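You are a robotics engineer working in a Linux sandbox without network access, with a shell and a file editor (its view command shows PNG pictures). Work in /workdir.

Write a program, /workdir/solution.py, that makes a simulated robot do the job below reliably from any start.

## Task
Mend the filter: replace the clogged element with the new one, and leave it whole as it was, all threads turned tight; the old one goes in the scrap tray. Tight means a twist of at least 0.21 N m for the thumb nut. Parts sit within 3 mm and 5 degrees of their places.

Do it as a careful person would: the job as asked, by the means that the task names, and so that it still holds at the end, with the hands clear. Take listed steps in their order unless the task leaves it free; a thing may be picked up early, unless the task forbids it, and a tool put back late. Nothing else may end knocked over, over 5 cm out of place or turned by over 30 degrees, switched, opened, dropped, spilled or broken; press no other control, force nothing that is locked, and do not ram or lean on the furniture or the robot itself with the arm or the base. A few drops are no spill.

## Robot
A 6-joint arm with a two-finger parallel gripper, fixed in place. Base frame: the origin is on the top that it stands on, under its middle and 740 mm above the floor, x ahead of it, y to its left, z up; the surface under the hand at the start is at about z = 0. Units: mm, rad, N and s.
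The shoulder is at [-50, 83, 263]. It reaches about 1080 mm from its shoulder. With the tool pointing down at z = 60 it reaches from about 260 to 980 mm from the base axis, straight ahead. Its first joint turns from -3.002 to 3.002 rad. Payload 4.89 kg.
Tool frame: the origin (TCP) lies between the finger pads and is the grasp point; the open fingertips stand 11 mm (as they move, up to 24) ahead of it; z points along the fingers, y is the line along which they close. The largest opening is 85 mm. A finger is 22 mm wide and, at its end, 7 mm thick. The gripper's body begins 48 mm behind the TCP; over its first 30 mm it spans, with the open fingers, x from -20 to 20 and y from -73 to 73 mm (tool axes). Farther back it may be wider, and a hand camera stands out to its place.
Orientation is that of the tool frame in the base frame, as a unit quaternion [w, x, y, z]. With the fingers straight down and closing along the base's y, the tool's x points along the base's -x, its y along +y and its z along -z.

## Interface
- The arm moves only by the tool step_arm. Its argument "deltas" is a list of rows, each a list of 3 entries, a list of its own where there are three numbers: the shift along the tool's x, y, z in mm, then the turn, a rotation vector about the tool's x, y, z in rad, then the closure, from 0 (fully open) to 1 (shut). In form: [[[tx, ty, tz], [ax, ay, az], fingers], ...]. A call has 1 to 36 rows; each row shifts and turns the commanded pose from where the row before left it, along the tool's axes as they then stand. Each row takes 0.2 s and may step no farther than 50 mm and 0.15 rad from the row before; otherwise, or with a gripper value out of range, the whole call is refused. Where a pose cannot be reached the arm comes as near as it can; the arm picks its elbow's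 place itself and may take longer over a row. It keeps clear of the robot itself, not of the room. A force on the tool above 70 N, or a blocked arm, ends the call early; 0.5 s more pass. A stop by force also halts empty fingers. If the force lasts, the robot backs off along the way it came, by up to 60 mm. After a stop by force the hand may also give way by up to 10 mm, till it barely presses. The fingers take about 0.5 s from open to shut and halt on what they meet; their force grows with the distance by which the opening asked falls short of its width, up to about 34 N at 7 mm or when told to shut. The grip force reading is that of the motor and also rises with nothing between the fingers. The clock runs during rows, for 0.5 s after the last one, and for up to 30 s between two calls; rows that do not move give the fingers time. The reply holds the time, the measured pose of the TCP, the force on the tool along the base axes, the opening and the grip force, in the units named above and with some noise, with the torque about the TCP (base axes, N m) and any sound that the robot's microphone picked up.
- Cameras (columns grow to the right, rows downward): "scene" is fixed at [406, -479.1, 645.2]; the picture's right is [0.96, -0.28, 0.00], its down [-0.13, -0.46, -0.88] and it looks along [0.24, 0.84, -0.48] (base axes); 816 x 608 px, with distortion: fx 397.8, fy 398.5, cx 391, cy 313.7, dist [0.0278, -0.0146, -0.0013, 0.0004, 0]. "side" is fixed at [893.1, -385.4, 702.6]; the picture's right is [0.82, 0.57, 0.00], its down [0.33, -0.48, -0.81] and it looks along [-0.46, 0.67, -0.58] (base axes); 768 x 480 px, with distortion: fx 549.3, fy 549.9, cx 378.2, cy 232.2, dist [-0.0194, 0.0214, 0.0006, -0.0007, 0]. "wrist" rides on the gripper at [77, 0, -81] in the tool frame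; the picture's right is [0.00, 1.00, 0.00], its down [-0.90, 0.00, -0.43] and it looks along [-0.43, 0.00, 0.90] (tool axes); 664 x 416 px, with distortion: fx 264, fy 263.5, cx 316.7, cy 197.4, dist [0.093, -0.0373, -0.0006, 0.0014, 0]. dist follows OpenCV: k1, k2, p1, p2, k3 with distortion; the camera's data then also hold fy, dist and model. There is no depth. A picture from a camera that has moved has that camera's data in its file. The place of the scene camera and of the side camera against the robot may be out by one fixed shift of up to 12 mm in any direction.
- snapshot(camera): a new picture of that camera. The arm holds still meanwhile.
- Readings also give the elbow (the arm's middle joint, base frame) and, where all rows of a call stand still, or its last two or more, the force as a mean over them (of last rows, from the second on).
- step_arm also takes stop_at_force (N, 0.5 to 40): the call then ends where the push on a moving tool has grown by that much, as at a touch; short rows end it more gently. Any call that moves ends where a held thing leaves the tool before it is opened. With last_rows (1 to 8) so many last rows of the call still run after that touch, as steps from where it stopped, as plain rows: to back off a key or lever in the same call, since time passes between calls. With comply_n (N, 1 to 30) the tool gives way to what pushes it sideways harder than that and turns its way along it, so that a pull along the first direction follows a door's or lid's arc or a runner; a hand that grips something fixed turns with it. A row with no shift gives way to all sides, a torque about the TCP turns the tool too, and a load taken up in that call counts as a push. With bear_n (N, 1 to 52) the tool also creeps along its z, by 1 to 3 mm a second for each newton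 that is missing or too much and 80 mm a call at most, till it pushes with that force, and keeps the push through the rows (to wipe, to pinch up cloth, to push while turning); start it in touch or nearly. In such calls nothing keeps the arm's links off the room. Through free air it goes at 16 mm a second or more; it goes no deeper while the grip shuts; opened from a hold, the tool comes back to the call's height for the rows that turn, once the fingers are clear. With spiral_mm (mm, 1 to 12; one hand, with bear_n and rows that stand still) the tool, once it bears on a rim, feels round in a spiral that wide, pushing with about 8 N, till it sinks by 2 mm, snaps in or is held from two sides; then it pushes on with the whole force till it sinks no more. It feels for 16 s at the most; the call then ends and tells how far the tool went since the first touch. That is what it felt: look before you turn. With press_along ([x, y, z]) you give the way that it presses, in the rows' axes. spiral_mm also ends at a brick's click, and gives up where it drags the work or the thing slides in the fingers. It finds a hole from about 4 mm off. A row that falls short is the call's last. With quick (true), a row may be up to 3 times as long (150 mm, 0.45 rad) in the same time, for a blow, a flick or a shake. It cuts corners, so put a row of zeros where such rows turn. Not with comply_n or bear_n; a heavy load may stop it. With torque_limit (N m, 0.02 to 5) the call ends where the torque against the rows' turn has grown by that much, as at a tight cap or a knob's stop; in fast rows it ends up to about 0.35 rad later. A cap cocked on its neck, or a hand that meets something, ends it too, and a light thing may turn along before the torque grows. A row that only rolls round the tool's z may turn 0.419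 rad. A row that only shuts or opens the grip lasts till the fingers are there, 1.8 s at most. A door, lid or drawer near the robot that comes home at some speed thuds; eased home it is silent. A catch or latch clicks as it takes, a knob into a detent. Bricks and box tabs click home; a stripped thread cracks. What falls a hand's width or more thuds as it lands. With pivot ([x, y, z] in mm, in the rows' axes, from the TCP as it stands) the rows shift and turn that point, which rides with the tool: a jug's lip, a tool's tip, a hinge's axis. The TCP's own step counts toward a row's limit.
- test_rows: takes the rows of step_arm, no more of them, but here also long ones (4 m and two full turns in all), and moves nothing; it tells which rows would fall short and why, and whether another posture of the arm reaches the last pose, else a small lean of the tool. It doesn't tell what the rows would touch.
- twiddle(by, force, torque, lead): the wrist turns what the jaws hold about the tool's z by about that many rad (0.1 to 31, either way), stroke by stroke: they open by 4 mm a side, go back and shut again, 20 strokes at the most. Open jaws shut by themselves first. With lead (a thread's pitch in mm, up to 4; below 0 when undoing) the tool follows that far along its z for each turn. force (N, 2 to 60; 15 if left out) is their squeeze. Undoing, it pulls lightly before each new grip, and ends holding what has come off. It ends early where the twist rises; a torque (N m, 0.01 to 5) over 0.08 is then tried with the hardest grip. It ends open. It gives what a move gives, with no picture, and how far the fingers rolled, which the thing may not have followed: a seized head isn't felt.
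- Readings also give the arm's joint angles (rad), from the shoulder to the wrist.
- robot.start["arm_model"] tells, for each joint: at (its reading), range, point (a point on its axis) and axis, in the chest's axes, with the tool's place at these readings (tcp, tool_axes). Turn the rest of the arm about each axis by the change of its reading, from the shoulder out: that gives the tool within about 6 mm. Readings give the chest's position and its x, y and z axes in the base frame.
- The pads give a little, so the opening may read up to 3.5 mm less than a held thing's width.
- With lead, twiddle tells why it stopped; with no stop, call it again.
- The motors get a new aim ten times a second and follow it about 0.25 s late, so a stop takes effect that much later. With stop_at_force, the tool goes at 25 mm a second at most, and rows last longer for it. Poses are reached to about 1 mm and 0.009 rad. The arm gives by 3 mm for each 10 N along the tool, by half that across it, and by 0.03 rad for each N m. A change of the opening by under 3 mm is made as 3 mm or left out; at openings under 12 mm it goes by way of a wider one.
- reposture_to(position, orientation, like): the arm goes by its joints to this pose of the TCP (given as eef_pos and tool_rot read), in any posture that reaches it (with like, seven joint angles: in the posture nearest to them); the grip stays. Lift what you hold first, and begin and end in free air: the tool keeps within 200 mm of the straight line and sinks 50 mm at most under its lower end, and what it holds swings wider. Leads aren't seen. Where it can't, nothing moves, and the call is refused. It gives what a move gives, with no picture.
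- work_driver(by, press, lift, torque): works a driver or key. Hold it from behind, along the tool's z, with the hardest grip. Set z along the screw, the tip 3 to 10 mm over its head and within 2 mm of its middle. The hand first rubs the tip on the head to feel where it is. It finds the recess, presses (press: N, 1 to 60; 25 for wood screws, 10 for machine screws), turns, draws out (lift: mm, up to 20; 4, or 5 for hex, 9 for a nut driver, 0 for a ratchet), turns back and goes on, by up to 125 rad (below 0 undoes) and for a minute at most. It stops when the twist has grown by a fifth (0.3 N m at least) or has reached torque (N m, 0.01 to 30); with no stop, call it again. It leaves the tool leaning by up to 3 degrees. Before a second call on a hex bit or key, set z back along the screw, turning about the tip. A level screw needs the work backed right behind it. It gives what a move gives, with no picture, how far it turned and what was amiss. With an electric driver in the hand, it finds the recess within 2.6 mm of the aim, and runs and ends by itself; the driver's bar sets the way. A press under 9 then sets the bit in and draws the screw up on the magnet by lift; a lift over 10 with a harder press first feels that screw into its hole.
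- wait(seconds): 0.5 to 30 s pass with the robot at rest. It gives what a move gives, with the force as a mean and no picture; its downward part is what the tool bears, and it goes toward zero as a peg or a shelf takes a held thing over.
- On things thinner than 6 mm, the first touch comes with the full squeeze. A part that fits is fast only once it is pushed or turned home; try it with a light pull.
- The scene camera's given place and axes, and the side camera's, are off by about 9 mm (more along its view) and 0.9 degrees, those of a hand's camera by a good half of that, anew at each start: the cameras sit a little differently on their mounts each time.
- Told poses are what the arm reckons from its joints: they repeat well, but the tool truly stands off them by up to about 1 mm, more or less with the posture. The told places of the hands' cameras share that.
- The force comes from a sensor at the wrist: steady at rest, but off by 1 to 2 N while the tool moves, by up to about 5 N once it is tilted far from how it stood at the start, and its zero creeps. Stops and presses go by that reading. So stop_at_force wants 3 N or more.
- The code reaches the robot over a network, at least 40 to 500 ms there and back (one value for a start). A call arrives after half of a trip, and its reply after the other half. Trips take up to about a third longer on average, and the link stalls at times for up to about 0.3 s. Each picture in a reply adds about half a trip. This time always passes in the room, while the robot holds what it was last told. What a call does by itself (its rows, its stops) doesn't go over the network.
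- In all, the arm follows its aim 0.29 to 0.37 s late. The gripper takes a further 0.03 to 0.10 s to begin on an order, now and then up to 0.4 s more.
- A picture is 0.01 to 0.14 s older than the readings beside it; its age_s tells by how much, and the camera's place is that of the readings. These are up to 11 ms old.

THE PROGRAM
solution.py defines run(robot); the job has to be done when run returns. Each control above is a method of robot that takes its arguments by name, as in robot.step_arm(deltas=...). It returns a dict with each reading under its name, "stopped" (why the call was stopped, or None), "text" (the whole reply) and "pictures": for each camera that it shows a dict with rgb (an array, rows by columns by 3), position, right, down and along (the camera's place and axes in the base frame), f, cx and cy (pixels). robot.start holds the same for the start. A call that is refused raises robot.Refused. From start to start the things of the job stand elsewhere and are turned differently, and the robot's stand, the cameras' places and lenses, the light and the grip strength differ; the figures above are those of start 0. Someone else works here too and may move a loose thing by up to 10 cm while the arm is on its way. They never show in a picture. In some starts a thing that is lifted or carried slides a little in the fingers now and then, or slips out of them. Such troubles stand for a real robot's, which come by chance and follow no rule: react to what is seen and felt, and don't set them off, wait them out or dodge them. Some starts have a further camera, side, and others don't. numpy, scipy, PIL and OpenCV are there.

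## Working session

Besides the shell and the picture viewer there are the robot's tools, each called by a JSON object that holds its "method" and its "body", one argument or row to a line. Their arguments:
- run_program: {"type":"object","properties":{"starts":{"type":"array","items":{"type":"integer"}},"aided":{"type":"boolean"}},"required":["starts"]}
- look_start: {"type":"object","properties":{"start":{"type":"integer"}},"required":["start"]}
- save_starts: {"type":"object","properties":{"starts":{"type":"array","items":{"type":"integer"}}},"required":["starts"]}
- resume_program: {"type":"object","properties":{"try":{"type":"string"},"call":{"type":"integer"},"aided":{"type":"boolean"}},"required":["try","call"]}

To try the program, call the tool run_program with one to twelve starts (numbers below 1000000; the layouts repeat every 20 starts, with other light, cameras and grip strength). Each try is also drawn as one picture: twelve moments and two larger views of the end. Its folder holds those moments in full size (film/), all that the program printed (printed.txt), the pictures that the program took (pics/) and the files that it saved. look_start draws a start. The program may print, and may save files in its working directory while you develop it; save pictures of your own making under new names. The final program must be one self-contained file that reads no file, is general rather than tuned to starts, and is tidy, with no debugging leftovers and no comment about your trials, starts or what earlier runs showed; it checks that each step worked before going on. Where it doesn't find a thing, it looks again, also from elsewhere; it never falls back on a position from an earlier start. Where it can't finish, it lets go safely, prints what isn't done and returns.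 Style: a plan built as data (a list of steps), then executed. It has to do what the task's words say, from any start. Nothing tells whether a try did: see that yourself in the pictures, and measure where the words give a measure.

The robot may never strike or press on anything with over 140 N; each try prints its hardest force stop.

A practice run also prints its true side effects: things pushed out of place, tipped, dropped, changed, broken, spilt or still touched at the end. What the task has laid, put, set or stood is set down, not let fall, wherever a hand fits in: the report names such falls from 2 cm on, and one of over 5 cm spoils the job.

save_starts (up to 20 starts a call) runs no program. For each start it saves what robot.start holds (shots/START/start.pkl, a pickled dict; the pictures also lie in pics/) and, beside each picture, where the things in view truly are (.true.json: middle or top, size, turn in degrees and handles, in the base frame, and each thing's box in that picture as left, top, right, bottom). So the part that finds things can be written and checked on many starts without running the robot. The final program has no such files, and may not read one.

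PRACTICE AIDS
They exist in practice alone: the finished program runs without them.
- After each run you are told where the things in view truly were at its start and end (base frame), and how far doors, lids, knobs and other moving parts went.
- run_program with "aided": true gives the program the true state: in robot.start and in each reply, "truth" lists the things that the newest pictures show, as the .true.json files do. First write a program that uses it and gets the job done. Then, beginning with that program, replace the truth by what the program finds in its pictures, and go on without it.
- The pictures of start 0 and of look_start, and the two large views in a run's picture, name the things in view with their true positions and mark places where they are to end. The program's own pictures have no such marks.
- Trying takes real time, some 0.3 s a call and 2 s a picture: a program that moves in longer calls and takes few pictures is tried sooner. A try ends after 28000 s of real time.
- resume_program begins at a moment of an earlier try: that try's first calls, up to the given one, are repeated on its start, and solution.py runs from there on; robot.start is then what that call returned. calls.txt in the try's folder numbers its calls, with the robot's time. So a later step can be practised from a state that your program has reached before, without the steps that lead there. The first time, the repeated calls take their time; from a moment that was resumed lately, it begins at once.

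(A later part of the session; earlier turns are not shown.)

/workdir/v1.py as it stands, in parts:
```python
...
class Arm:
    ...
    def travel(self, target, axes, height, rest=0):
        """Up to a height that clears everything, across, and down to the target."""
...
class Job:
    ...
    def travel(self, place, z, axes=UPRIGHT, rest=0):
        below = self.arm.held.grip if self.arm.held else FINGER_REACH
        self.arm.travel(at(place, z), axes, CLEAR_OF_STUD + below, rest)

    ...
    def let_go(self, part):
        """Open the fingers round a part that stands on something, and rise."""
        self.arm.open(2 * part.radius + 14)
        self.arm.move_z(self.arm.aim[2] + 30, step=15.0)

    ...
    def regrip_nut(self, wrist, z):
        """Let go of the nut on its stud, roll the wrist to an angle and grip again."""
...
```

```bash
cd /workdir; grep -v 'travel.move\|travel.travel\|measure \[' runs/012_start1/log.txt | cut -c1-235 | sed 's/stopped in row/STOP/; s/the force on the tool changed by as much as was asked.*/force/' | sed -n '8,135p'
```

```text
       tray [] -> (array([723.81, 173.39]), np.float64(0.1269725584202251))
===== gauge ['thumb nut'] axis [505.37 134.73] mount [0. 0. 0.] [0. 0. 0.] offset [0. 0. 0.]
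7 t 9.0 SNAP gauge.look_down.look 
9 t 12.0 SNAP gauge.look_down.look 
11 t 15.0 SNAP gauge.look_down.look 
13 t 21.4 SNAP gauge.look_down.look 
15 t 24.5 SNAP gauge.look_down.look 
17 t 29.3 SNAP gauge.look_down.look 
19 t 31.3 SNAP gauge.look 
21 t 34.5 gauge.touch_nut.shut 1  p [500.1, 140.1, 178.0] F [-0.18, 0.33, 0.32] T [-0.04, -0.02, 0.0] w 0.0 j6 0.012 
22 t 35.7 gauge.touch_nut.lower.feel 2 {'stop_at_force': 5.0} p [500.1, 140.0, 169.0] F [-0.2, 1.1, 0.2] T [-0.13, -0.03, 0.01] w 0.0 j6 0.012 
23 t 38.1 gauge.touch_nut.lower.feel 13 {'stop_at_force': 4.0} p [500.1, 140.0, 162.0] F [-0.4, 0.9, 0.3] T [-0.11, -0.05, 0.01] w 0.0 j6 0.012 STOP 9: force
24 t 39.0 gauge.touch_nut.move 1  p [499.5, 140.0, 181.6] F [0.0, 0.6, -0.9] T [-0.08, -0.01, -0.03] w 0.0 j6 0.012 
       touch_nut [] -> 162.0
26 t 41.8 gauge.grasp.feel 5 {'stop_at_force': 5.0} p [499.6, 140.1, 147.3] F [0.1, -0.2, -0.3] T [0.03, 0.02, 0.02] w 53.5 j6 0.012 
27 t 44.4 gauge.grasp.grasp 7  p [499.6, 139.7, 147.3] F [-0.14, -0.42, -0.06] T [0.28, 0.01, -0.03] w 32.0 j6 0.012 
===== unscrew ['thumb nut'] axis [499.57 139.7 ] mount [ 4.14 -1.57 -2.66] [0.67 0.22 0.08] offset [ 0.   0.  26.8]
28 t 45.8 unscrew.regrip_nut.open 2  p [499.6, 139.7, 147.3] F [-0.3, -0.26, -0.37] T [0.04, -0.02, 0.01] w 43.9 j6 0.012 
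29 t 48.0 unscrew.regrip_nut.roll 7  p [499.7, 139.7, 147.0] F [-0.3, 0.8, 0.9] T [-0.09, -0.04, 0.02] w 43.9 j6 2.702 
30 t 50.4 unscrew.regrip_nut.grasp 7  p [499.9, 139.7, 147.0] F [-0.14, 0.77, 0.91] T [0.07, 0.03, 0.02] w 32.0 j6 2.698 
31 t 54.0 unscrew.roll 14  p [499.9, 139.8, 148.2] F [-1.4, -0.3, 2.5] T [0.0, 0.0, -0.02] w 32.0 j6 -2.702 
32 t 55.4 unscrew.regrip_nut.open 2  p [499.8, 139.9, 147.0] F [-0.71, 0.57, 0.08] T [-0.09, -0.11, -0.01] w 43.6 j6 -2.704 
33 t 59.1 unscrew.regrip_nut.roll 14  p [499.7, 139.8, 146.6] F [-0.3, 1.5, -0.6] T [-0.2, -0.04, -0.01] w 43.6 j6 2.707 
34 t 60.1 unscrew.regrip_nut.settle 1  p [499.5, 139.7, 148.7] F [-0.9, 0.9, -0.5] T [-0.13, -0.12, -0.01] w 43.6 j6 2.705 
35 t 61.1 unscrew.regrip_nut.settle 1  p [499.7, 139.7, 147.5] F [-0.3, 0.9, -0.7] T [-0.12, -0.06, 0.01] w 43.6 j6 2.705 
36 t 63.5 unscrew.regrip_nut.grasp 7  p [500.2, 139.7, 147.5] F [-0.57, 1.29, -0.32] T [-0.35, -0.1, 0.0] w 31.7 j6 2.704 
37 t 64.5 unscrew.move 1  p [500.2, 139.7, 147.5] F [0.4, 1.8, -5.6] T [-0.27, -0.18, 0.03] w 31.7 j6 2.704 
38 t 68.1 unscrew.roll 14 {'torque_limit': 0.2} p [500.2, 139.8, 148.7] F [-0.7, 0.7, -3.8] T [0.02, -0.14, -0.04] w 31.7 j6 -2.697 
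39 t 69.5 unscrew.regrip_nut.open 2  p [500.3, 139.8, 149.5] F [-0.64, 0.47, -1.12] T [-0.06, -0.1, -0.02] w 43.6 j6 -2.698 
40 t 73.1 unscrew.regrip_nut.roll 14  p [500.2, 139.7, 149.1] F [-0.7, 0.5, -0.6] T [-0.05, -0.12, -0.01] w 43.6 j6 2.698 
41 t 75.5 unscrew.regrip_nut.grasp 7  p [500.2, 139.9, 150.2] F [-0.75, 0.81, -0.36] T [0.09, 0.02, -0.03] w 31.7 j6 2.698 
42 t 76.5 unscrew.move 1  p [500.2, 139.9, 150.2] F [0.3, 0.1, -3.6] T [0.08, -0.02, -0.04] w 31.7 j6 2.698 
43 t 80.1 unscrew.roll 14 {'torque_limit': 0.2} p [500.0, 139.9, 150.9] F [-0.6, 0.4, -0.1] T [-0.08, -0.03, -0.04] w 31.7 j6 -2.695 
44 t 81.5 unscrew.regrip_nut.open 2  p [500.0, 139.9, 150.9] F [-0.26, 0.52, -0.16] T [-0.09, -0.01, -0.01] w 43.9 j6 -2.695 
45 t 85.1 unscrew.regrip_nut.roll 14  p [500.0, 139.8, 151.9] F [-0.3, 0.2, -0.6] T [-0.01, -0.04, -0.01] w 43.9 j6 2.693 
46 t 86.1 unscrew.regrip_nut.settle 1  p [500.0, 139.8, 149.9] F [-0.5, 0.8, 0.2] T [-0.11, -0.07, -0.01] w 43.9 j6 2.691 
47 t 88.7 unscrew.regrip_nut.grasp 7  p [500.0, 139.8, 150.0] F [-0.38, 0.57, 0.11] T [-0.08, -0.03, -0.01] w 32.0 j6 2.691 
48 t 89.7 unscrew.move 1  p [500.0, 139.8, 150.0] F [0.7, 0.4, -5.9] T [-0.05, -0.09, -0.02] w 32.0 j6 2.691 
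49 t 93.3 unscrew.roll 14 {'torque_limit': 0.2} p [499.9, 139.8, 150.8] F [-0.8, 0.5, -3.2] T [-0.1, -0.11, -0.03] w 32.0 j6 -2.695 
50 t 94.7 unscrew.regrip_nut.open 2  p [500.1, 139.8, 152.1] F [-0.69, 0.73, -0.75] T [-0.11, -0.1, -0.01] w 43.9 j6 -2.695 
51 t 98.3 unscrew.regrip_nut.roll 14  p [500.4, 140.2, 151.7] F [-0.9, 0.4, -0.4] T [-0.06, -0.13, 0.01] w 43.9 j6 2.704 
52 t 99.2 unscrew.regrip_nut.settle 1  p [499.8, 139.4, 151.7] F [-0.9, 0.9, -0.4] T [-0.14, -0.13, 0.0] w 43.9 j6 2.7 
53 t 100.2 unscrew.regrip_nut.settle 1  p [500.4, 140.4, 150.5] F [-0.5, 0.9, -0.1] T [-0.13, -0.07, 0.01] w 43.9 j6 2.702 
54 t 101.2 unscrew.regrip_nut.settle 1  p [499.6, 139.3, 151.4] F [-0.1, 0.8, -0.8] T [-0.12, -0.02, -0.01] w 43.9 j6 2.7 
55 t 102.2 unscrew.regrip_nut.settle 1  p [500.2, 140.1, 151.5] F [-0.4, 1.0, -1.0] T [-0.15, -0.06, -0.01] w 43.9 j6 2.702 
56 t 104.6 unscrew.regrip_nut.grasp 7  p [500.4, 139.8, 151.5] F [-0.48, 0.56, -0.75] T [-0.08, -0.1, 0.01] w 32.0 j6 2.702 
57 t 105.6 unscrew.move 1  p [500.4, 139.8, 151.5] F [0.3, 0.9, -6.9] T [-0.11, -0.14, -0.01] w 32.0 j6 2.702 
58 t 109.3 unscrew.roll 14 {'torque_limit': 0.2} p [500.5, 139.7, 152.4] F [-0.6, 0.9, -3.4] T [-0.1, -0.15, -0.04] w 32.0 j6 -2.702 
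59 t 110.7 unscrew.regrip_nut.open 2  p [500.3, 139.6, 153.6] F [-0.81, 0.8, -0.94] T [-0.1, -0.11, 0.0] w 43.9 j6 -2.704 
60 t 114.3 unscrew.regrip_nut.roll 14  p [500.2, 139.5, 153.3] F [-0.1, 1.2, -0.5] T [-0.17, 0.0, -0.01] w 43.9 j6 2.702 
61 t 115.3 unscrew.regrip_nut.settle 1  p [500.8, 140.2, 152.3] F [-0.5, 0.9, -0.4] T [-0.12, -0.07, -0.02] w 43.9 j6 2.702 
62 t 116.3 unscrew.regrip_nut.settle 1  p [500.7, 140.1, 152.4] F [-0.5, 0.9, -0.5] T [-0.12, -0.06, -0.02] w 43.9 j6 2.702 
63 t 117.3 unscrew.regrip_nut.settle 1  p [500.1, 139.2, 152.3] F [-0.4, 1.3, -0.1] T [-0.2, -0.05, -0.01] w 43.9 j6 2.698 
64 t 118.3 unscrew.regrip_nut.settle 1  p [500.1, 139.2, 152.3] F [-0.1, 1.4, -0.2] T [-0.19, -0.02, 0.0] w 43.9 j6 2.7 
65 t 120.9 unscrew.regrip_nut.grasp 7  p [500.8, 139.7, 152.2] F [-0.07, 1.01, -0.25] T [-0.17, -0.01, 0.0] w 31.7 j6 2.702 
66 t 121.9 unscrew.move 1  p [500.8, 139.7, 152.2] F [0.9, 1.1, -6.3] T [-0.15, -0.05, 0.03] w 31.7 j6 2.7 
67 t 125.5 unscrew.roll 14 {'torque_limit': 0.2} p [500.6, 139.4, 153.4] F [1.1, -0.4, -4.9] T [-0.28, -0.24, -0.03] w 31.7 j6 -2.698 
68 t 126.8 unscrew.feel 8 {'stop_at_force': 5.0} p [500.7, 139.4, 153.4] F [-1.4, 0.9, -0.5] T [-0.21, -0.07, 0.01] w 31.7 j6 -2.702 STOP 4: force
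69 t 127.8 unscrew.move 1  p [500.6, 139.4, 153.4] F [0.68, -0.08, -0.33] T [-0.2, -0.08, 0.04] w 31.7 j6 -2.7 
70 t 129.2 unscrew.regrip_nut.open 2  p [499.8, 140.1, 153.4] F [-0.29, 1.08, -0.73] T [-0.2, -0.09, -0.01] w 43.6 j6 -2.691 
71 t 133.1 unscrew.regrip_nut.roll 14  p [499.7, 140.0, 153.7] F [-0.8, 1.1, -0.2] T [-0.13, -0.11, -0.01] w 43.6 j6 2.695 
72 t 134.1 unscrew.regrip_nut.settle 1  p [501.2, 140.1, 152.8] F [-0.8, 0.6, -0.5] T [-0.06, -0.11, -0.01] w 43.6 j6 2.695 
73 t 135.1 unscrew.regrip_nut.settle 1  p [500.7, 139.3, 154.0] F [-0.9, 1.0, -1.0] T [-0.13, -0.12, -0.01] w 43.6 j6 2.693 
74 t 136.1 unscrew.regrip_nut.settle 1  p [501.0, 140.0, 153.1] F [-0.6, 0.8, -0.6] T [-0.11, -0.07, 0.0] w 43.6 j6 2.695 
75 t 137.1 unscrew.regrip_nut.settle 1  p [500.9, 139.9, 153.2] F [-0.6, 1.0, -0.7] T [-0.14, -0.07, 0.01] w 43.6 j6 2.695 
76 t 139.3 unscrew.regrip_nut.grasp 7  p [500.8, 140.1, 153.3] F [0.89, 3.04, -0.7] T [-0.15, -0.04, 0.01] w 31.7 j6 2.693 
77 t 140.3 unscrew.move 1  p [500.8, 140.1, 153.3] F [0.6, 1.4, -6.2] T [-0.14, -0.12, 0.01] w 31.7 j6 2.693 
78 t 143.9 unscrew.roll 14 {'torque_limit': 0.2} p [500.8, 139.4, 154.2] F [-0.5, 1.8, -3.2] T [-0.26, -0.03, -0.02] w 31.7 j6 -2.695 
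79 t 145.3 unscrew.feel 8 {'stop_at_force': 5.0} p [500.8, 139.4, 154.2] F [-0.9, 1.3, -0.9] T [-0.2, 0.03, -0.01] w 31.7 j6 -2.7 STOP 4: force
80 t 146.3 unscrew.move 1  p [500.8, 139.4, 154.2] F [-0.2, 1.2, -1.1] T [-0.18, 0.02, -0.02] w 31.7 j6 -2.7 
81 t 147.7 unscrew.regrip_nut.open 2  p [500.8, 139.4, 154.2] F [-0.27, 1.22, -1.0] T [-0.16, -0.03, 0.0] w 43.6 j6 -2.7 
82 t 151.3 unscrew.regrip_nut.roll 14  p [501.2, 139.4, 154.9] F [-0.3, 1.4, -0.4] T [-0.19, -0.05, 0.01] w 43.6 j6 2.702 
83 t 152.3 unscrew.regrip_nut.settle 1  p [499.9, 140.1, 153.6] F [-0.3, 0.7, -0.3] T [-0.09, -0.03, 0.01] w 43.6 j6 2.702 
84 t 153.3 unscrew.regrip_nut.settle 1  p [501.3, 140.3, 154.8] F [0.1, 0.5, -0.5] T [-0.06, 0.01, 0.01] w 43.6 j6 2.702 
85 t 154.3 unscrew.regrip_nut.settle 1  p [501.0, 139.6, 154.5] F [0.2, 0.7, -0.6] T [-0.09, 0.02, -0.01] w 43.6 j6 2.7 
86 t 155.2 unscrew.regrip_nut.settle 1  p [501.1, 139.6, 154.5] F [0.0, 0.9, -0.6] T [-0.12, -0.01, 0.0] w 43.6 j6 2.7 
87 t 157.8 unscrew.regrip_nut.grasp 7  p [500.8, 140.4, 154.9] F [-0.01, 0.32, -0.13] T [-0.11, -0.04, -0.01] w 32.0 j6 2.704 
88 t 158.8 unscrew.move 1  p [500.8, 140.4, 154.9] F [0.6, 0.4, -6.0] T [-0.06, -0.1, 0.0] w 32.0 j6 2.704 
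89 t 162.4 unscrew.roll 14 {'torque_limit': 0.2} p [500.9, 139.8, 156.7] F [1.1, -1.2, -2.1] T [-0.19, -0.07, 0.0] w 32.0 j6 -2.7 
90 t 164.8 unscrew.feel 8 {'stop_at_force': 5.0} p [500.4, 140.2, 163.2] F [-0.2, 1.0, -1.9] T [-0.12, -0.01, -0.03] w 32.0 j6 -2.702 
91 t 165.8 unscrew.draw_off.feel 1 {'stop_at_force': 12.0} p [500.7, 139.9, 164.2] F [-0.3, 1.1, -1.8] T [-0.12, -0.05, -0.02] w 32.0 j6 -2.702 
92 t 168.1 unscrew.roll 7  p [500.7, 140.0, 164.7] F [-0.3, 1.2, -1.3] T [-0.16, -0.05, -0.02] w 32.0 j6 0.009 
===== park ['thumb nut'] axis [499.57 139.7 ] mount [ 4.14 -1.57 -2.66] [0.67 0.22 0.08] offset [ 0.   0.  26.5]
       free_place [] -> [387.57  63.7 ]
96 t 172.1 SNAP park.set_down.look ('HELD', array([ 1.2,  0.5, -0.2]), 'tilt', 0)
97 t 175.7 park.set_down.lower.feel 13 {'stop_at_force': 5.0} p [387.6, 63.7, 34.7] F [-0.7, 1.5, -1.3] T [-0.22, -0.09, 0.01] w 32.0 j6 -0.227 
98 t 178.4 park.set_down.lower.feel 15 {'stop_at_force': 4.0} p [388.0, 63.6, 26.1] F [0.1, 1.0, -1.1] T [-0.13, 0.02, 0.0] w 32.0 j6 -0.225 STOP 10: force
99 t 180.2 park.set_down.let_go.open 2  p [387.9, 63.7, 26.0] F [-0.32, 1.14, -0.49] T [-0.17, -0.06, 0.01] w 45.5 j6 -0.225 
100 t 181.4 park.set_down.let_go.move 2  p [387.7, 63.6, 55.9] F [0.1, 1.2, -0.9] T [-0.17, 0.02, -0.01] w 45.5 j6 -0.225 
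102 t 183.2 SNAP park.look 
===== park ['sealing collar'] axis [499.57 139.7 ] mount [ 4.14 -1.57 -2.66] [0.67 0.22 0.08] offset [ 0.   0.  26.5]
103 t 184.8 park.take.open 2  p [387.3, 64.3, 184.2] F [-0.02, 1.1, -0.64] T [-0.11, 0.02, -0.01] w 85.1 j6 -0.225 
105 t 186.6 SNAP park.take.sits_on_stud.look 
       sits_on_stud ['sealing collar'] -> True
107 t 188.8 park.take.grasp.settle 1  p [500.2, 139.5, 152.3] F [-0.9, 1.4, -0.1] T [-0.2, -0.11, 0.01] w 48.5 j6 0.007 
108 t 189.8 park.take.grasp.settle 1  p [499.2, 140.2, 153.1] F [-0.6, 1.1, 0.4] T [-0.16, -0.07, 0.0] w 48.5 j6 0.009 
109 t 190.8 park.take.grasp.settle 1  p [499.3, 139.0, 153.5] F [-0.8, 1.5, 0.6] T [-0.2, -0.1, 0.0] w 48.5 j6 0.005 
110 t 191.8 park.take.grasp.settle 1  p [499.9, 139.6, 152.2] F [-0.6, 1.6, 0.4] T [-0.22, -0.06, 0.01] w 48.5 j6 0.009 
111 t 193.2 park.take.grasp.feel 3 {'stop_at_force': 5.0} p [500.1, 139.7, 138.2] F [0.2, 1.0, -0.5] T [-0.14, 0.02, 0.0] w 48.5 j6 0.009 
112 t 195.6 park.take.grasp.grasp 7  p [500.0, 139.7, 138.2] F [0.07, 1.01, -0.39] T [-0.13, 0.03, 0.02] w 26.1 j6 0.009 
113 t 195.6 SNAP park.take.look ('HELD', array([0. , 0.3, 0.6]), 'tilt', 0)
114 t 197.8 park.take.draw_off.feel 6 {'stop_at_force': 12.0} p [499.6, 139.6, 163.9] F [0.3, 1.0, -0.9] T [-0.13, 0.04, -0.01] w 26.1 j6 0.009 
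       free_place [] -> [387.57 215.7 ]
118 t 201.8 SNAP park.set_down.look ('HELD', array([-0.3,  0.3, -0.1]), 'tilt', 0)
119 t 205.4 park.set_down.lower.feel 13 {'stop_at_force': 5.0} p [388.0, 215.9, 32.2] F [-0.3, 1.4, -0.9] T [-0.18, -0.05, 0.02] w 26.1 j6 0.229 
120 t 207.9 park.set_down.lower.feel 15 {'stop_at_force': 4.0} p [388.5, 216.0, 26.2] F [0.1, 1.2, 0.2] T [-0.17, 0.04, 0.0] w 26.1 j6 0.229 STOP 9: force
121 t 209.3 park.set_down.let_go.open 2  p [388.5, 216.0, 26.1] F [0.25, 1.52, 0.06] T [-0.21, 0.05, 0.0] w 39.9 j6 0.229 
122 t 210.7 park.set_down.let_go.move 3  p [388.1, 215.8, 55.9] F [-0.1, 0.9, -0.4] T [-0.11, 0.0, 0.0] w 39.9 j6 0.229 
124 t 212.5 SNAP park.look 
===== park ['filter housing'] axis [499.57 139.7 ] mount [ 4.14 -1.57 -2.66] [0.67 0.22 0.08] offset [ 0.43  0.   26.2 ]
125 t 214.3 park.take.open 2  p [387.6, 216.0, 184.0] F [0.2, 1.12, -0.41] T [-0.18, 0.03, -0.02] w 84.8 j6 0.23 
127 t 216.1 SNAP park.take.sits_on_stud.look 
       sits_on_stud ['filter housing'] -> True
129 t 219.9 park.take.grasp.feel 8 {'stop_at_force': 5.0} p [499.7, 139.9, 104.2] F [0.2, 1.8, -0.5] T [-0.26, 0.03, 0.02] w 79.9 j6 0.009 
130 t 222.7 park.take.grasp.grasp 7  p [499.7, 139.9, 104.1] F [0.27, 1.72, -0.1] T [-0.23, 0.0, 0.02] w 58.1 j6 0.009 
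131 t 222.7 SNAP park.take.look ('HELD', array([0.3, 0.1, 0.9]), 'tilt', 0)
132 t 227.9 park.take.draw_off.feel 21 {'stop_at_force': 12.0} p [499.9, 139.7, 206.8] F [-0.4, 1.9, -2.6] T [-0.26, -0.06, -0.01] w 58.1 j6 0.009 
       free_place [] -> [471.57   7.7 ]
136 t 231.9 SNAP park.set_down.look ('HELD', array([0. , 0.4, 1.2]), 'tilt', 0)
137 t 235.6 park.set_down.lower.feel 13 {'stop_at_force': 5.0} p [471.9, 7.5, 76.4] F [0.4, 0.6, -1.7] T [-0.07, 0.07, 0.01] w 58.1 j6 -0.318 
138 t 237.9 park.set_down.lower.feel 15 {'stop_at_force': 4.0} p [472.1, 7.9, 70.1] F [-0.5, 1.8, -0.2] T [-0.24, -0.03, 0.01] w 58.1 j6 -0.318 STOP 8: force
139 t 239.3 park.set_down.let_go.open 2  p [472.1, 7.9, 70.1] F [-0.22, 1.62, -0.6] T [-0.23, -0.04, 0.02] w 72.3 j6 -0.318 
140 t 240.5 park.set_down.let_go.move 2  p [472.1, 7.9, 100.1] F [0.5, 1.1, -0.5] T [-0.15, 0.07, 0.01] w 72.3 j6 -0.318 
142 t 242.1 SNAP park.look 
===== park ['magnet ring'] axis [499.57 139.7 ] mount [ 4.14 -1.57 -2.66] [0.67 0.22 0.08] offset [ 0.13  0.   70.1 ]
143 t 243.7 park.take.open 2  p [472.0, 7.7, 184.6] F [-0.37, 0.93, -1.37] T [-0.16, -0.04, -0.01] w 85.1 j6 -0.318 
145 t 245.5 SNAP park.take.sits_on_stud.look 
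       sits_on_stud ['magnet ring'] -> True
```

View /workdir/runs/012_start1/film.png

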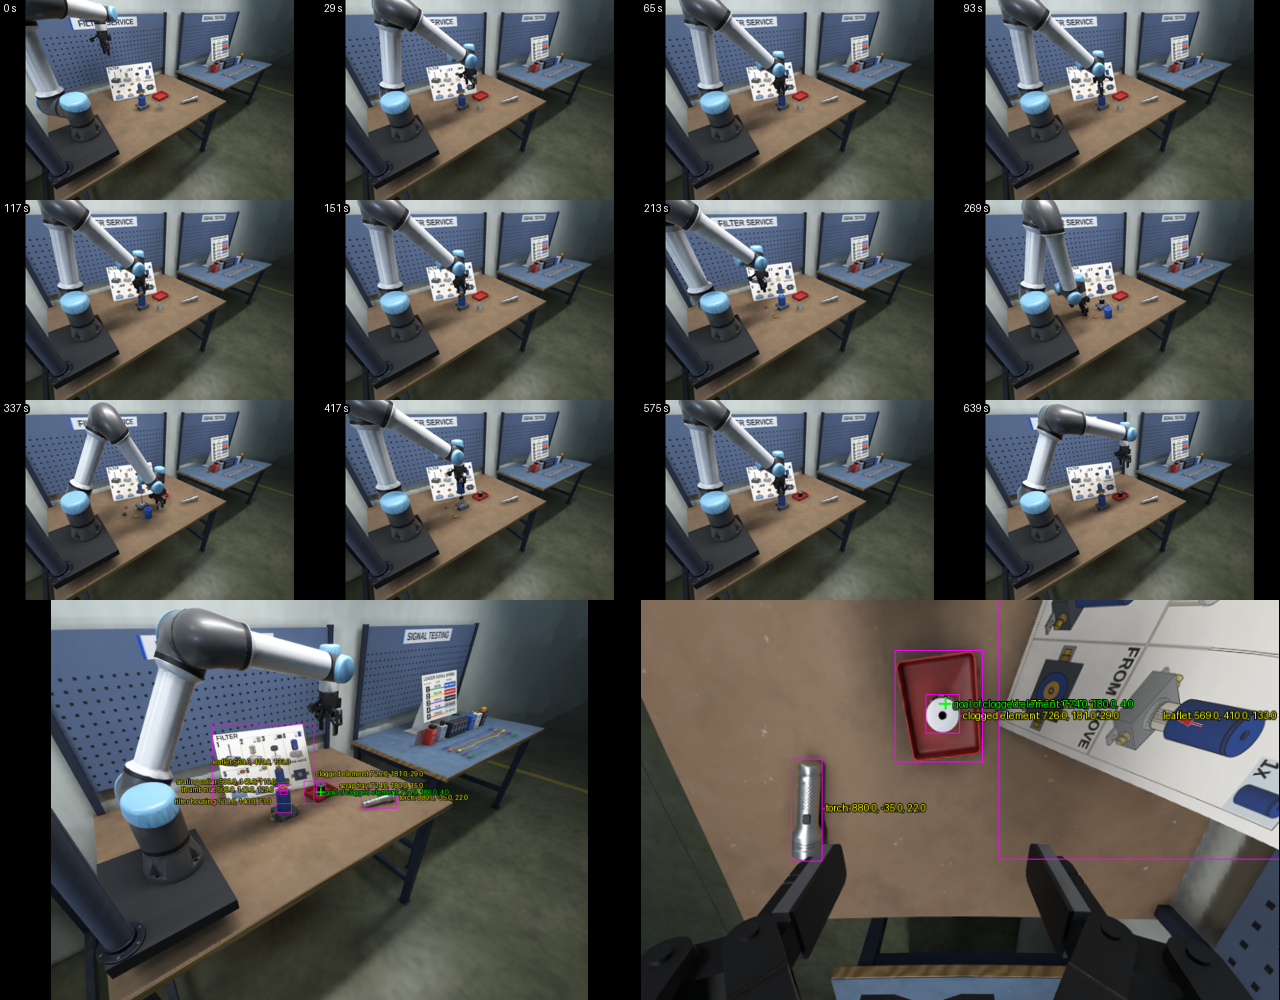

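```bash
cd /workdir; cat > lg.sh <<'E'
#!/bin/sh
grep -v 'travel.move\|travel.travel\|\.settle \|\.open 2\|regrip_nut.roll\|let_go.move' runs/$1/log.txt | sed 's/stopped in row/STOP/; s/the force on the tool changed by as much as was asked.*/force/; s/; the commanded pose is now the measured one//; s/stop_at_force/saf/; s/array//g; s/np.float64//g; s/T \[[^,]*, [^,]*, \([^]]*\)\]/Tz \1/' | cut -c1-${2:-200}
E
chmod +x lg.sh; ./lg.sh 012_start1 | sed -n '/===== scrap/,$p' | grep -v 'SNAP.*look $'
```

```text
===== scrap ['clogged element'] axis [499.57 139.7 ] mount [ 4.14 -1.57 -2.66] [0.67 0.22 0.08] offset [ 0.33  0.   26.2 ]
       measure ['clogged element', 90.0, ([499.57, 139.7 ]), 6.0] -> [499.39 140.3 ] r 20.46 sup 0.93
       sits_on_stud ['clogged element'] -> True
179 t 290.9 scrap.take.grasp.feel 7 {'saf': 5.0} p [500.4, 139.9, 92.4] F [0.2, 1.4, 0.1] Tz 0.02 w 64.0 j6 0.009 
180 t 293.5 scrap.take.grasp.grasp 7  p [500.4, 139.9, 92.4] F [0.12, 1.41, 0.4] Tz 0.02 w 41.9 j6 0.009 
181 t 293.5 SNAP scrap.take.look ('HELD', ([-0.4,  0.1,  0.6]), 'tilt', 0)
182 t 298.5 scrap.take.draw_off.feel 20 {'saf': 12.0} p [500.0, 139.5, 190.7] F [-0.4, 1.2, -1.6] Tz -0.01 w 41.9 j6 0.009 
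185 t 301.9 SNAP scrap.locate_tray.search.look_down.look ('HELD', ([-0.1,  0.2,  0.2]), 'tilt', 0)
       tray [] -> (([723.43, 180.16]), (0.12135194453407273))
187 t 303.3 SNAP scrap.locate_tray.look_down.look ('HELD', ([-0.5, -0.4,  0.2]), 'tilt', 0)
       tray [] -> (([723.86, 180.56]), (0.12435493696640214))
190 t 306.1 SNAP scrap.set_down.look ('HELD', ([-0.3,  0.1, -0.1]), 'tilt', 0)
191 t 309.7 scrap.set_down.lower.feel 13 {'saf': 5.0} p [725.5, 180.8, 63.5] F [0.1, 1.6, -0.4] Tz 0.02 w 41.9 j6 0.066 
192 t 312.1 scrap.set_down.lower.feel 15 {'saf': 4.0} p [725.9, 181.3, 56.6] F [0.0, 1.8, -0.1] Tz -0.01 w 41.9 j6 0.066 STOP 9: force
       tray [] -> (([723.53, 180.5 ]), (0.11065691497749086))
       tray [] -> (([723.49, 180.32]), (0.11942888925018015))
       in_tray ['clogged element'] -> True
===== fit ['new element'] axis [499.57 139.7 ] mount [ 4.14 -1.57 -2.66] [0.67 0.22 0.08] offset [ 0.83  0.   52.4 ]
       spot ['new element'] -> [599.9   36.79]
       measure ['new element', 50.0, ([599.9 ,  36.79]), 20.0] -> [599.88  36.92] r 20.44 sup 1.00
213 t 336.6 fit.take.grasp.feel 15 {'saf': 5.0} p [600.1, 36.8, 53.1] F [-0.5, 0.8, -0.8] Tz 0.01 w 64.0 j6 -0.187 
214 t 339.1 fit.take.grasp.grasp 7  p [600.1, 36.8, 53.0] F [-0.79, 0.75, -0.78] Tz 0.0 w 41.2 j6 -0.187 
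215 t 339.1 SNAP fit.take.look ('HELD', ([-0.1,  0.2,  0. ]), 'tilt', 0)
216 t 340.6 fit.take.move 2  p [599.9, 36.7, 72.6] F [0.1, 0.6, -1.3] Tz 0.0 w 41.2 j6 -0.187 
220 t 344.7 SNAP fit.thread_on.look ('HELD', ([0.4, 0.2, 0. ]), 'tilt', 0)
221 t 345.9 fit.thread_on.lower.feel 1 {'saf': 5.0} p [499.7, 139.9, 193.2] F [-0.1, 1.1, -0.9] Tz 0.01 w 41.2 j6 0.009 
222 t 348.7 fit.thread_on.lower.feel 10 {'saf': 4.0} p [499.7, 139.4, 182.1] F [-0.1, 1.4, -0.6] Tz 0.03 w 41.2 j6 0.007 
223 t 352.9 fit.thread_on.lower.feel 17 {'saf': 5.0} p [500.1, 139.4, 99.1] F [0.1, 1.5, -0.8] Tz 0.02 w 41.2 j6 0.009 
224 t 355.2 fit.thread_on.lower.feel 11 {'saf': 4.0} p [500.0, 139.6, 92.7] F [-0.1, 0.6, -0.6] Tz 0.0 w 41.2 j6 0.009 STOP 8: force
       measure ['new element', 90.0, ([499.57, 139.7 ]), 6.0] -> [498.87 139.95] r 20.38 sup 0.91
       sits_on_stud ['new element'] -> True
===== fit ['magnet ring'] axis [499.57 139.7 ] mount [ 4.14 -1.57 -2.66] [0.67 0.22 0.08] offset [ 0.22  0.   53.  ]
       spot ['magnet ring'] -> [336.45 140.04]
       measure ['magnet ring', 12.0, ([336.45, 140.04]), 20.0] -> [336.83 139.54] r 15.60 sup 0.92
239 t 375.4 fit.take.grasp.feel 20 {'saf': 5.0} p [337.5, 139.7, 27.1] F [0.6, 0.7, -0.3] Tz 0.01 w 54.1 j6 0.016 
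240 t 377.7 fit.take.grasp.grasp 7  p [337.6, 139.7, 27.1] F [0.33, 0.96, -0.05] Tz 0.0 w 32.0 j6 0.016 
241 t 377.7 SNAP fit.take.look ('HELD', ([-0.6,  0.3, -0.8]), 'tilt', 0)
242 t 379.1 fit.take.move 2  p [336.3, 139.4, 47.3] F [0.5, 1.3, -1.2] Tz -0.02 w 32.0 j6 0.016 
247 t 384.7 SNAP fit.thread_on.look ('HELD', ([-0.3,  0.1, -1.4]), 'tilt', 0)
248 t 385.9 fit.thread_on.lower.feel 1 {'saf': 5.0} p [499.8, 139.6, 167.5] F [0.8, 0.8, -1.4] Tz 0.0 w 32.0 j6 0.009 
249 t 388.7 fit.thread_on.lower.feel 10 {'saf': 4.0} p [499.7, 139.9, 156.3] F [0.4, 1.3, -0.8] Tz 0.02 w 32.0 j6 0.009 
250 t 390.9 fit.thread_on.lower.feel 7 {'saf': 5.0} p [500.1, 140.0, 124.4] F [0.1, 1.3, -0.7] Tz 0.02 w 32.0 j6 0.009 
251 t 393.3 fit.thread_on.lower.feel 11 {'saf': 4.0} p [500.4, 140.0, 117.2] F [0.1, 0.3, -0.5] Tz 0.02 w 32.0 j6 0.009 STOP 9: force
       measure ['magnet ring', 102.0, ([499.57, 139.7 ]), 6.0] -> [499.03 140.11] r 15.77 sup 0.80
       sits_on_stud ['magnet ring'] -> True
===== fit ['filter housing'] axis [499.57 139.7 ] mount [ 4.14 -1.57 -2.66] [0.67 0.22 0.08] offset [ 0.77  0.   27.1 ]
       spot ['filter housing'] -> [471.88   7.95]
       measure ['filter housing', 78.0, ([471.88,   7.95]), 20.0] -> [471.87   8.09] r 28.32 sup 1.00
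263 t 408.8 fit.take.grasp.feel 11 {'saf': 5.0} p [471.8, 8.3, 70.8] F [-0.5, 0.4, 0.2] Tz 0.01 w 79.9 j6 -0.51 
264 t 411.3 fit.take.grasp.grasp 7  p [471.8, 8.3, 70.9] F [-0.1, 0.28, 0.43] Tz 0.0 w 58.1 j6 -0.51 
265 t 411.3 SNAP fit.take.look ('HELD', ([ 0.2, -0.3,  0.1]), 'tilt', 0)
266 t 412.8 fit.take.move 2  p [471.5, 8.3, 90.5] F [-0.3, 0.7, -2.5] Tz 0.0 w 58.1 j6 -0.51 
271 t 417.9 SNAP fit.thread_on.look ('HELD', ([0.3, 0.5, 0.2]), 'tilt', 0)
272 t 422.1 fit.thread_on.lower.feel 16 {'saf': 5.0} p [500.0, 139.7, 138.1] F [0.3, 0.9, -2.2] Tz 0.04 w 58.1 j6 0.01 
273 t 424.9 fit.thread_on.lower.feel 10 {'saf': 4.0} p [500.1, 139.7, 127.0] F [0.3, 0.3, -2.3] Tz 0.01 w 58.1 j6 0.012 
274 t 426.3 fit.thread_on.lower.feel 3 {'saf': 5.0} p [499.7, 139.6, 112.8] F [0.2, 1.3, -1.9] Tz 0.02 w 58.1 j6 0.012 
275 t 428.6 fit.thread_on.lower.feel 11 {'saf': 4.0} p [499.9, 139.9, 105.4] F [0.0, 1.2, -2.3] Tz 0.02 w 58.1 j6 0.012 STOP 8: force
       measure ['filter housing', 112.0, ([499.57, 139.7 ]), 6.0] -> [499.34 140.19] r 28.51 sup 0.93
       sits_on_stud ['filter housing'] -> True
===== fit ['sealing collar'] axis [499.57 139.7 ] mount [ 4.14 -1.57 -2.66] [0.67 0.22 0.08] offset [-0.02  0.   70.9 ]
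       spot ['sealing collar'] -> [388.35 216.91]
       measure ['sealing collar', 9.0, ([388.35, 216.91]), 20.0] -> [388.19 216.31] r 12.34 sup 1.00
288 t 446.5 fit.take.grasp.feel 20 {'saf': 5.0} p [388.0, 216.0, 26.9] F [0.0, 0.9, -0.5] Tz 0.03 w 47.9 j6 0.232 
289 t 449.1 fit.take.grasp.grasp 7  p [388.0, 215.9, 26.9] F [0.05, 1.1, -0.5] Tz 0.02 w 26.1 j6 0.232 
290 t 449.1 SNAP fit.take.look ('HELD', ([ 0. ,  0.1, -0.1]), 'tilt', 0)
291 t 450.6 fit.take.move 2  p [387.5, 216.1, 46.3] F [0.1, -0.2, -1.0] Tz 0.01 w 26.1 j6 0.232 
297 t 456.7 SNAP fit.thread_on.look ('HELD', ([ 0.5,  0.1, -0.7]), 'tilt', 0)
298 t 457.9 fit.thread_on.lower.feel 1 {'saf': 5.0} p [499.3, 139.6, 166.8] F [0.0, 0.8, -1.2] Tz 0.02 w 26.1 j6 0.014 
299 t 460.7 fit.thread_on.lower.feel 10 {'saf': 4.0} p [499.4, 139.4, 155.6] F [-0.1, 0.2, -0.3] Tz 0.01 w 26.1 j6 0.014 
300 t 462.1 fit.thread_on.lower.feel 3 {'saf': 5.0} p [499.3, 139.6, 145.2] F [-0.1, 0.6, -0.7] Tz 0.03 w 26.1 j6 0.014 
301 t 464.3 fit.thread_on.lower.feel 11 {'saf': 4.0} p [499.6, 139.4, 138.6] F [-0.2, -0.1, 0.9] Tz 0.01 w 26.1 j6 0.014 STOP 8: force
       measure ['sealing collar', 121.0, ([499.57, 139.7 ]), 6.0] -> [499.57 139.77] r 12.42 sup 1.00
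       sits_on_stud ['sealing collar'] -> True
===== fit ['thumb nut'] axis [499.57 139.7 ] mount [ 4.14 -1.57 -2.66] [0.67 0.22 0.08] offset [-0.19  0.   26.9 ]
       spot ['thumb nut'] -> [388.58  64.37]
       measure ['thumb nut', 17.0, ([388.58,  64.37]), 20.0] -> [388.68  64.15] r 14.86 sup 0.99
315 t 483.6 fit.take.grasp.feel 20 {'saf': 5.0} p [389.1, 64.7, 26.9] F [-0.2, 0.8, -0.8] Tz 0.03 w 54.1 j6 -0.216 
316 t 486.6 fit.take.grasp.grasp 7  p [389.0, 64.7, 27.0] F [-0.32, 0.95, -0.07] Tz 0.01 w 32.0 j6 -0.216 
317 t 486.6 SNAP fit.take.look ('HELD', ([0. , 0.3, 0. ]), 'tilt', 0)
318 t 488.0 fit.take.move 2  p [388.8, 64.8, 47.1] F [0.1, 0.8, -2.3] Tz -0.01 w 32.0 j6 -0.216 
322 t 492.1 SNAP fit.thread_on.look ('HELD', ([-0.2,  0.2, -0.2]), 'tilt', 0)
323 t 493.4 fit.thread_on.lower.feel 1 {'saf': 5.0} p [500.4, 140.0, 168.1] F [0.0, 0.2, -1.5] Tz 0.01 w 32.0 j6 0.014 
324 t 496.2 fit.thread_on.lower.feel 10 {'saf': 4.0} p [500.6, 140.0, 157.3] F [-0.1, 0.0, -1.5] Tz 0.02 w 32.0 j6 0.014 
325 t 497.5 fit.thread_on.lower.feel 6 {'saf': 4.0} p [500.3, 139.8, 155.9] F [-0.2, 0.6, -0.5] Tz 0.02 w 32.0 j6 0.014 STOP 3: force
===== screw_down ['thumb nut'] axis [499.57 139.7 ] mount [ 4.14 -1.57 -2.66] [0.67 0.22 0.08] offset [ 0.32  0.   27.  ]
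326 t 498.5 screw_down.move 1  p [500.3, 139.8, 155.9] F [-0.1, 0.7, -0.7] Tz 0.02 w 32.0 j6 0.014 
327 t 501.1 screw_down.roll 9 {'torque_limit': 0.12} p [499.8, 139.7, 155.1] F [-0.2, 1.4, -0.3] Tz 0.05 w 32.0 j6 2.691 
334 t 512.5 screw_down.regrip_nut.grasp 7  p [499.5, 140.2, 153.4] F [-0.14, 1.04, -0.35] Tz 0.01 w 31.7 j6 -2.697 
335 t 513.5 screw_down.move 1  p [499.5, 140.2, 153.4] F [-0.1, 1.0, -0.2] Tz 0.0 w 31.7 j6 -2.697 
336 t 518.4 screw_down.roll 18 {'torque_limit': 0.12} p [499.5, 139.5, 152.7] F [0.5, 1.1, -0.9] Tz 0.03 w 31.7 j6 2.704 
339 t 526.0 screw_down.regrip_nut.grasp 7  p [499.6, 139.9, 153.3] F [0.18, 1.25, -0.86] Tz 0.03 w 31.7 j6 -2.705 
340 t 527.0 screw_down.move 1  p [499.6, 139.9, 153.3] F [-0.5, 1.0, 1.9] Tz 0.05 w 31.7 j6 -2.705 
341 t 531.5 screw_down.roll 19 {'torque_limit': 0.12} p [499.7, 139.6, 152.4] F [0.4, 1.4, -0.5] Tz 0.03 w 31.7 j6 2.702 
344 t 539.3 screw_down.regrip_nut.grasp 7  p [499.4, 139.7, 153.0] F [-0.31, 1.23, 1.27] Tz 0.01 w 32.0 j6 -2.705 
345 t 540.3 screw_down.move 1  p [499.4, 139.7, 153.0] F [-0.8, 1.2, 2.3] Tz 0.01 w 32.0 j6 -2.705 
346 t 544.9 screw_down.roll 19 {'torque_limit': 0.12} p [499.6, 139.6, 151.8] F [0.1, 1.0, -0.6] Tz 0.02 w 32.0 j6 2.698 
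349 t 552.6 screw_down.regrip_nut.grasp 7  p [499.6, 140.0, 151.5] F [-0.18, 1.15, 0.09] Tz 0.01 w 32.0 j6 -2.698 
350 t 553.6 screw_down.move 1  p [499.6, 140.0, 151.5] F [-1.0, 0.8, 2.4] Tz 0.01 w 32.0 j6 -2.698 
351 t 558.4 screw_down.roll 18 {'torque_limit': 0.12} p [499.7, 139.5, 150.5] F [-0.2, 1.1, -0.6] Tz 0.04 w 32.0 j6 2.702 
358 t 569.8 screw_down.regrip_nut.grasp 7  p [500.2, 139.8, 149.7] F [0.27, 0.36, -0.65] Tz 0.01 w 31.7 j6 -2.7 
359 t 570.8 screw_down.move 1  p [500.2, 139.8, 149.7] F [-0.3, 0.5, 2.0] Tz 0.01 w 31.7 j6 -2.7 
360 t 575.4 screw_down.roll 19 {'torque_limit': 0.12} p [500.2, 139.8, 148.8] F [-0.6, 1.2, 0.1] Tz 0.04 w 31.7 j6 2.695 
363 t 583.0 screw_down.regrip_nut.grasp 7  p [500.2, 139.8, 148.7] F [-0.52, 0.36, -0.39] Tz 0.01 w 31.7 j6 -2.7 
364 t 584.0 screw_down.move 1  p [500.2, 139.8, 148.7] F [-0.3, 0.9, -0.6] Tz 0.05 w 31.7 j6 -2.7 
365 t 589.5 screw_down.roll 19 {'torque_limit': 0.12} p [500.1, 140.0, 147.6] F [0.3, 0.8, -0.8] Tz -0.01 w 31.7 j6 2.7 
370 t 599.8 screw_down.regrip_nut.grasp 7  p [500.0, 139.6, 148.1] F [0.2, 0.14, -0.64] Tz 0.02 w 32.0 j6 -2.693 
371 t 600.8 screw_down.move 1  p [500.0, 139.6, 148.1] F [-0.8, -0.2, 2.3] Tz -0.03 w 32.0 j6 -2.693 
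372 t 603.6 screw_down.roll 18 {'torque_limit': 0.12} p [500.3, 139.6, 147.6] F [-0.9, 1.9, 0.0] Tz -0.04 w 32.0 j6 0.07 STOP 11: the torque grew by the amount asked
===== tighten ['thumb nut'] axis [499.57 139.7 ] mount [ 4.14 -1.57 -2.66] [0.67 0.22 0.08] offset [ 0.32  0.   27.  ]
379 t 613.0 tighten.regrip_nut.grasp 7  p [499.8, 139.2, 146.2] F [-0.31, 0.47, -0.57] Tz -0.02 w 31.7 j6 -0.958 
380 t 614.2 tighten 2  p [499.8, 139.2, 146.2] F [-1.3, 1.4, -0.3] Tz 0.15 w 31.7 j6 -0.906 
381 t 615.4 tighten 2  p [499.7, 139.2, 146.2] F [-1.3, 2.0, 0.7] Tz 0.19 w 31.7 j6 -0.862 
382 t 616.5 tighten 2  p [499.7, 139.3, 146.2] F [0.7, 1.1, -0.3] Tz 0.09 w 31.7 j6 -0.806 
383 t 617.8 tighten 2  p [499.7, 139.3, 146.2] F [-2.0, 2.3, 1.7] Tz 0.27 w 31.7 j6 -0.763 
384 t 618.9 tighten 2  p [499.7, 139.3, 146.2] F [-1.6, 1.6, 1.2] Tz 0.3 w 31.7 j6 -0.714 
385 t 620.1 tighten 2  p [499.6, 139.3, 146.1] F [-0.8, 1.3, 0.5] Tz 0.38 w 31.7 j6 -0.663 
===== inspect ['thumb nut'] axis [499.57 139.7 ] mount [ 4.14 -1.57 -2.66] [0.67 0.22 0.08] offset [ 0.32  0.   27.  ]
388 t 623.7 inspect.move 1  p [499.4, 139.4, 184.1] F [0.1, 0.6, -0.9] Tz -0.01 w 45.5 j6 -0.654 
389 t 624.9 inspect.roll 2  p [499.3, 139.5, 184.1] F [-0.9, 0.9, -1.0] Tz 0.0 w 45.5 j6 0.014 
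391 t 627.3 inspect.touch_nut.shut 1  p [499.4, 139.6, 177.3] F [-0.02, 0.87, -0.61] Tz 0.02 w 0.0 j6 0.014 
392 t 628.5 inspect.touch_nut.lower.feel 2 {'saf': 5.0} p [499.7, 139.4, 168.6] F [-0.3, 1.0, 0.2] Tz 0.02 w 0.0 j6 0.014 
393 t 630.9 inspect.touch_nut.lower.feel 13 {'saf': 4.0} p [499.4, 139.4, 161.8] F [-0.2, 1.3, 0.6] Tz 0.01 w 0.0 j6 0.014 STOP 9: force
394 t 631.9 inspect.touch_nut.move 1  p [499.6, 139.5, 182.2] F [0.1, 1.0, -1.1] Tz 0.01 w 0.0 j6 0.014 
       touch_nut [] -> 161.8
       tray [] -> (([723.67, 180.36]), (0.12435482245508636))
       tray [] -> (([723.52, 180.66]), (0.12435482213107572))
       in_tray ['clogged element'] -> True
!!! The filter is whole again with the new element, and the old one is in the scrap tray.
===== withdraw [] axis [499.57 139.7 ] mount [ 4.14 -1.57 -2.66] [0.67 0.22 0.08] offset [ 0.32  0.   27.  ]
401 t 638.9 withdraw.move 1  p [755.4, 179.1, 300.2] F [-0.5, 1.1, -0.3] Tz 0.01 w 85.1 j6 0.066 
```

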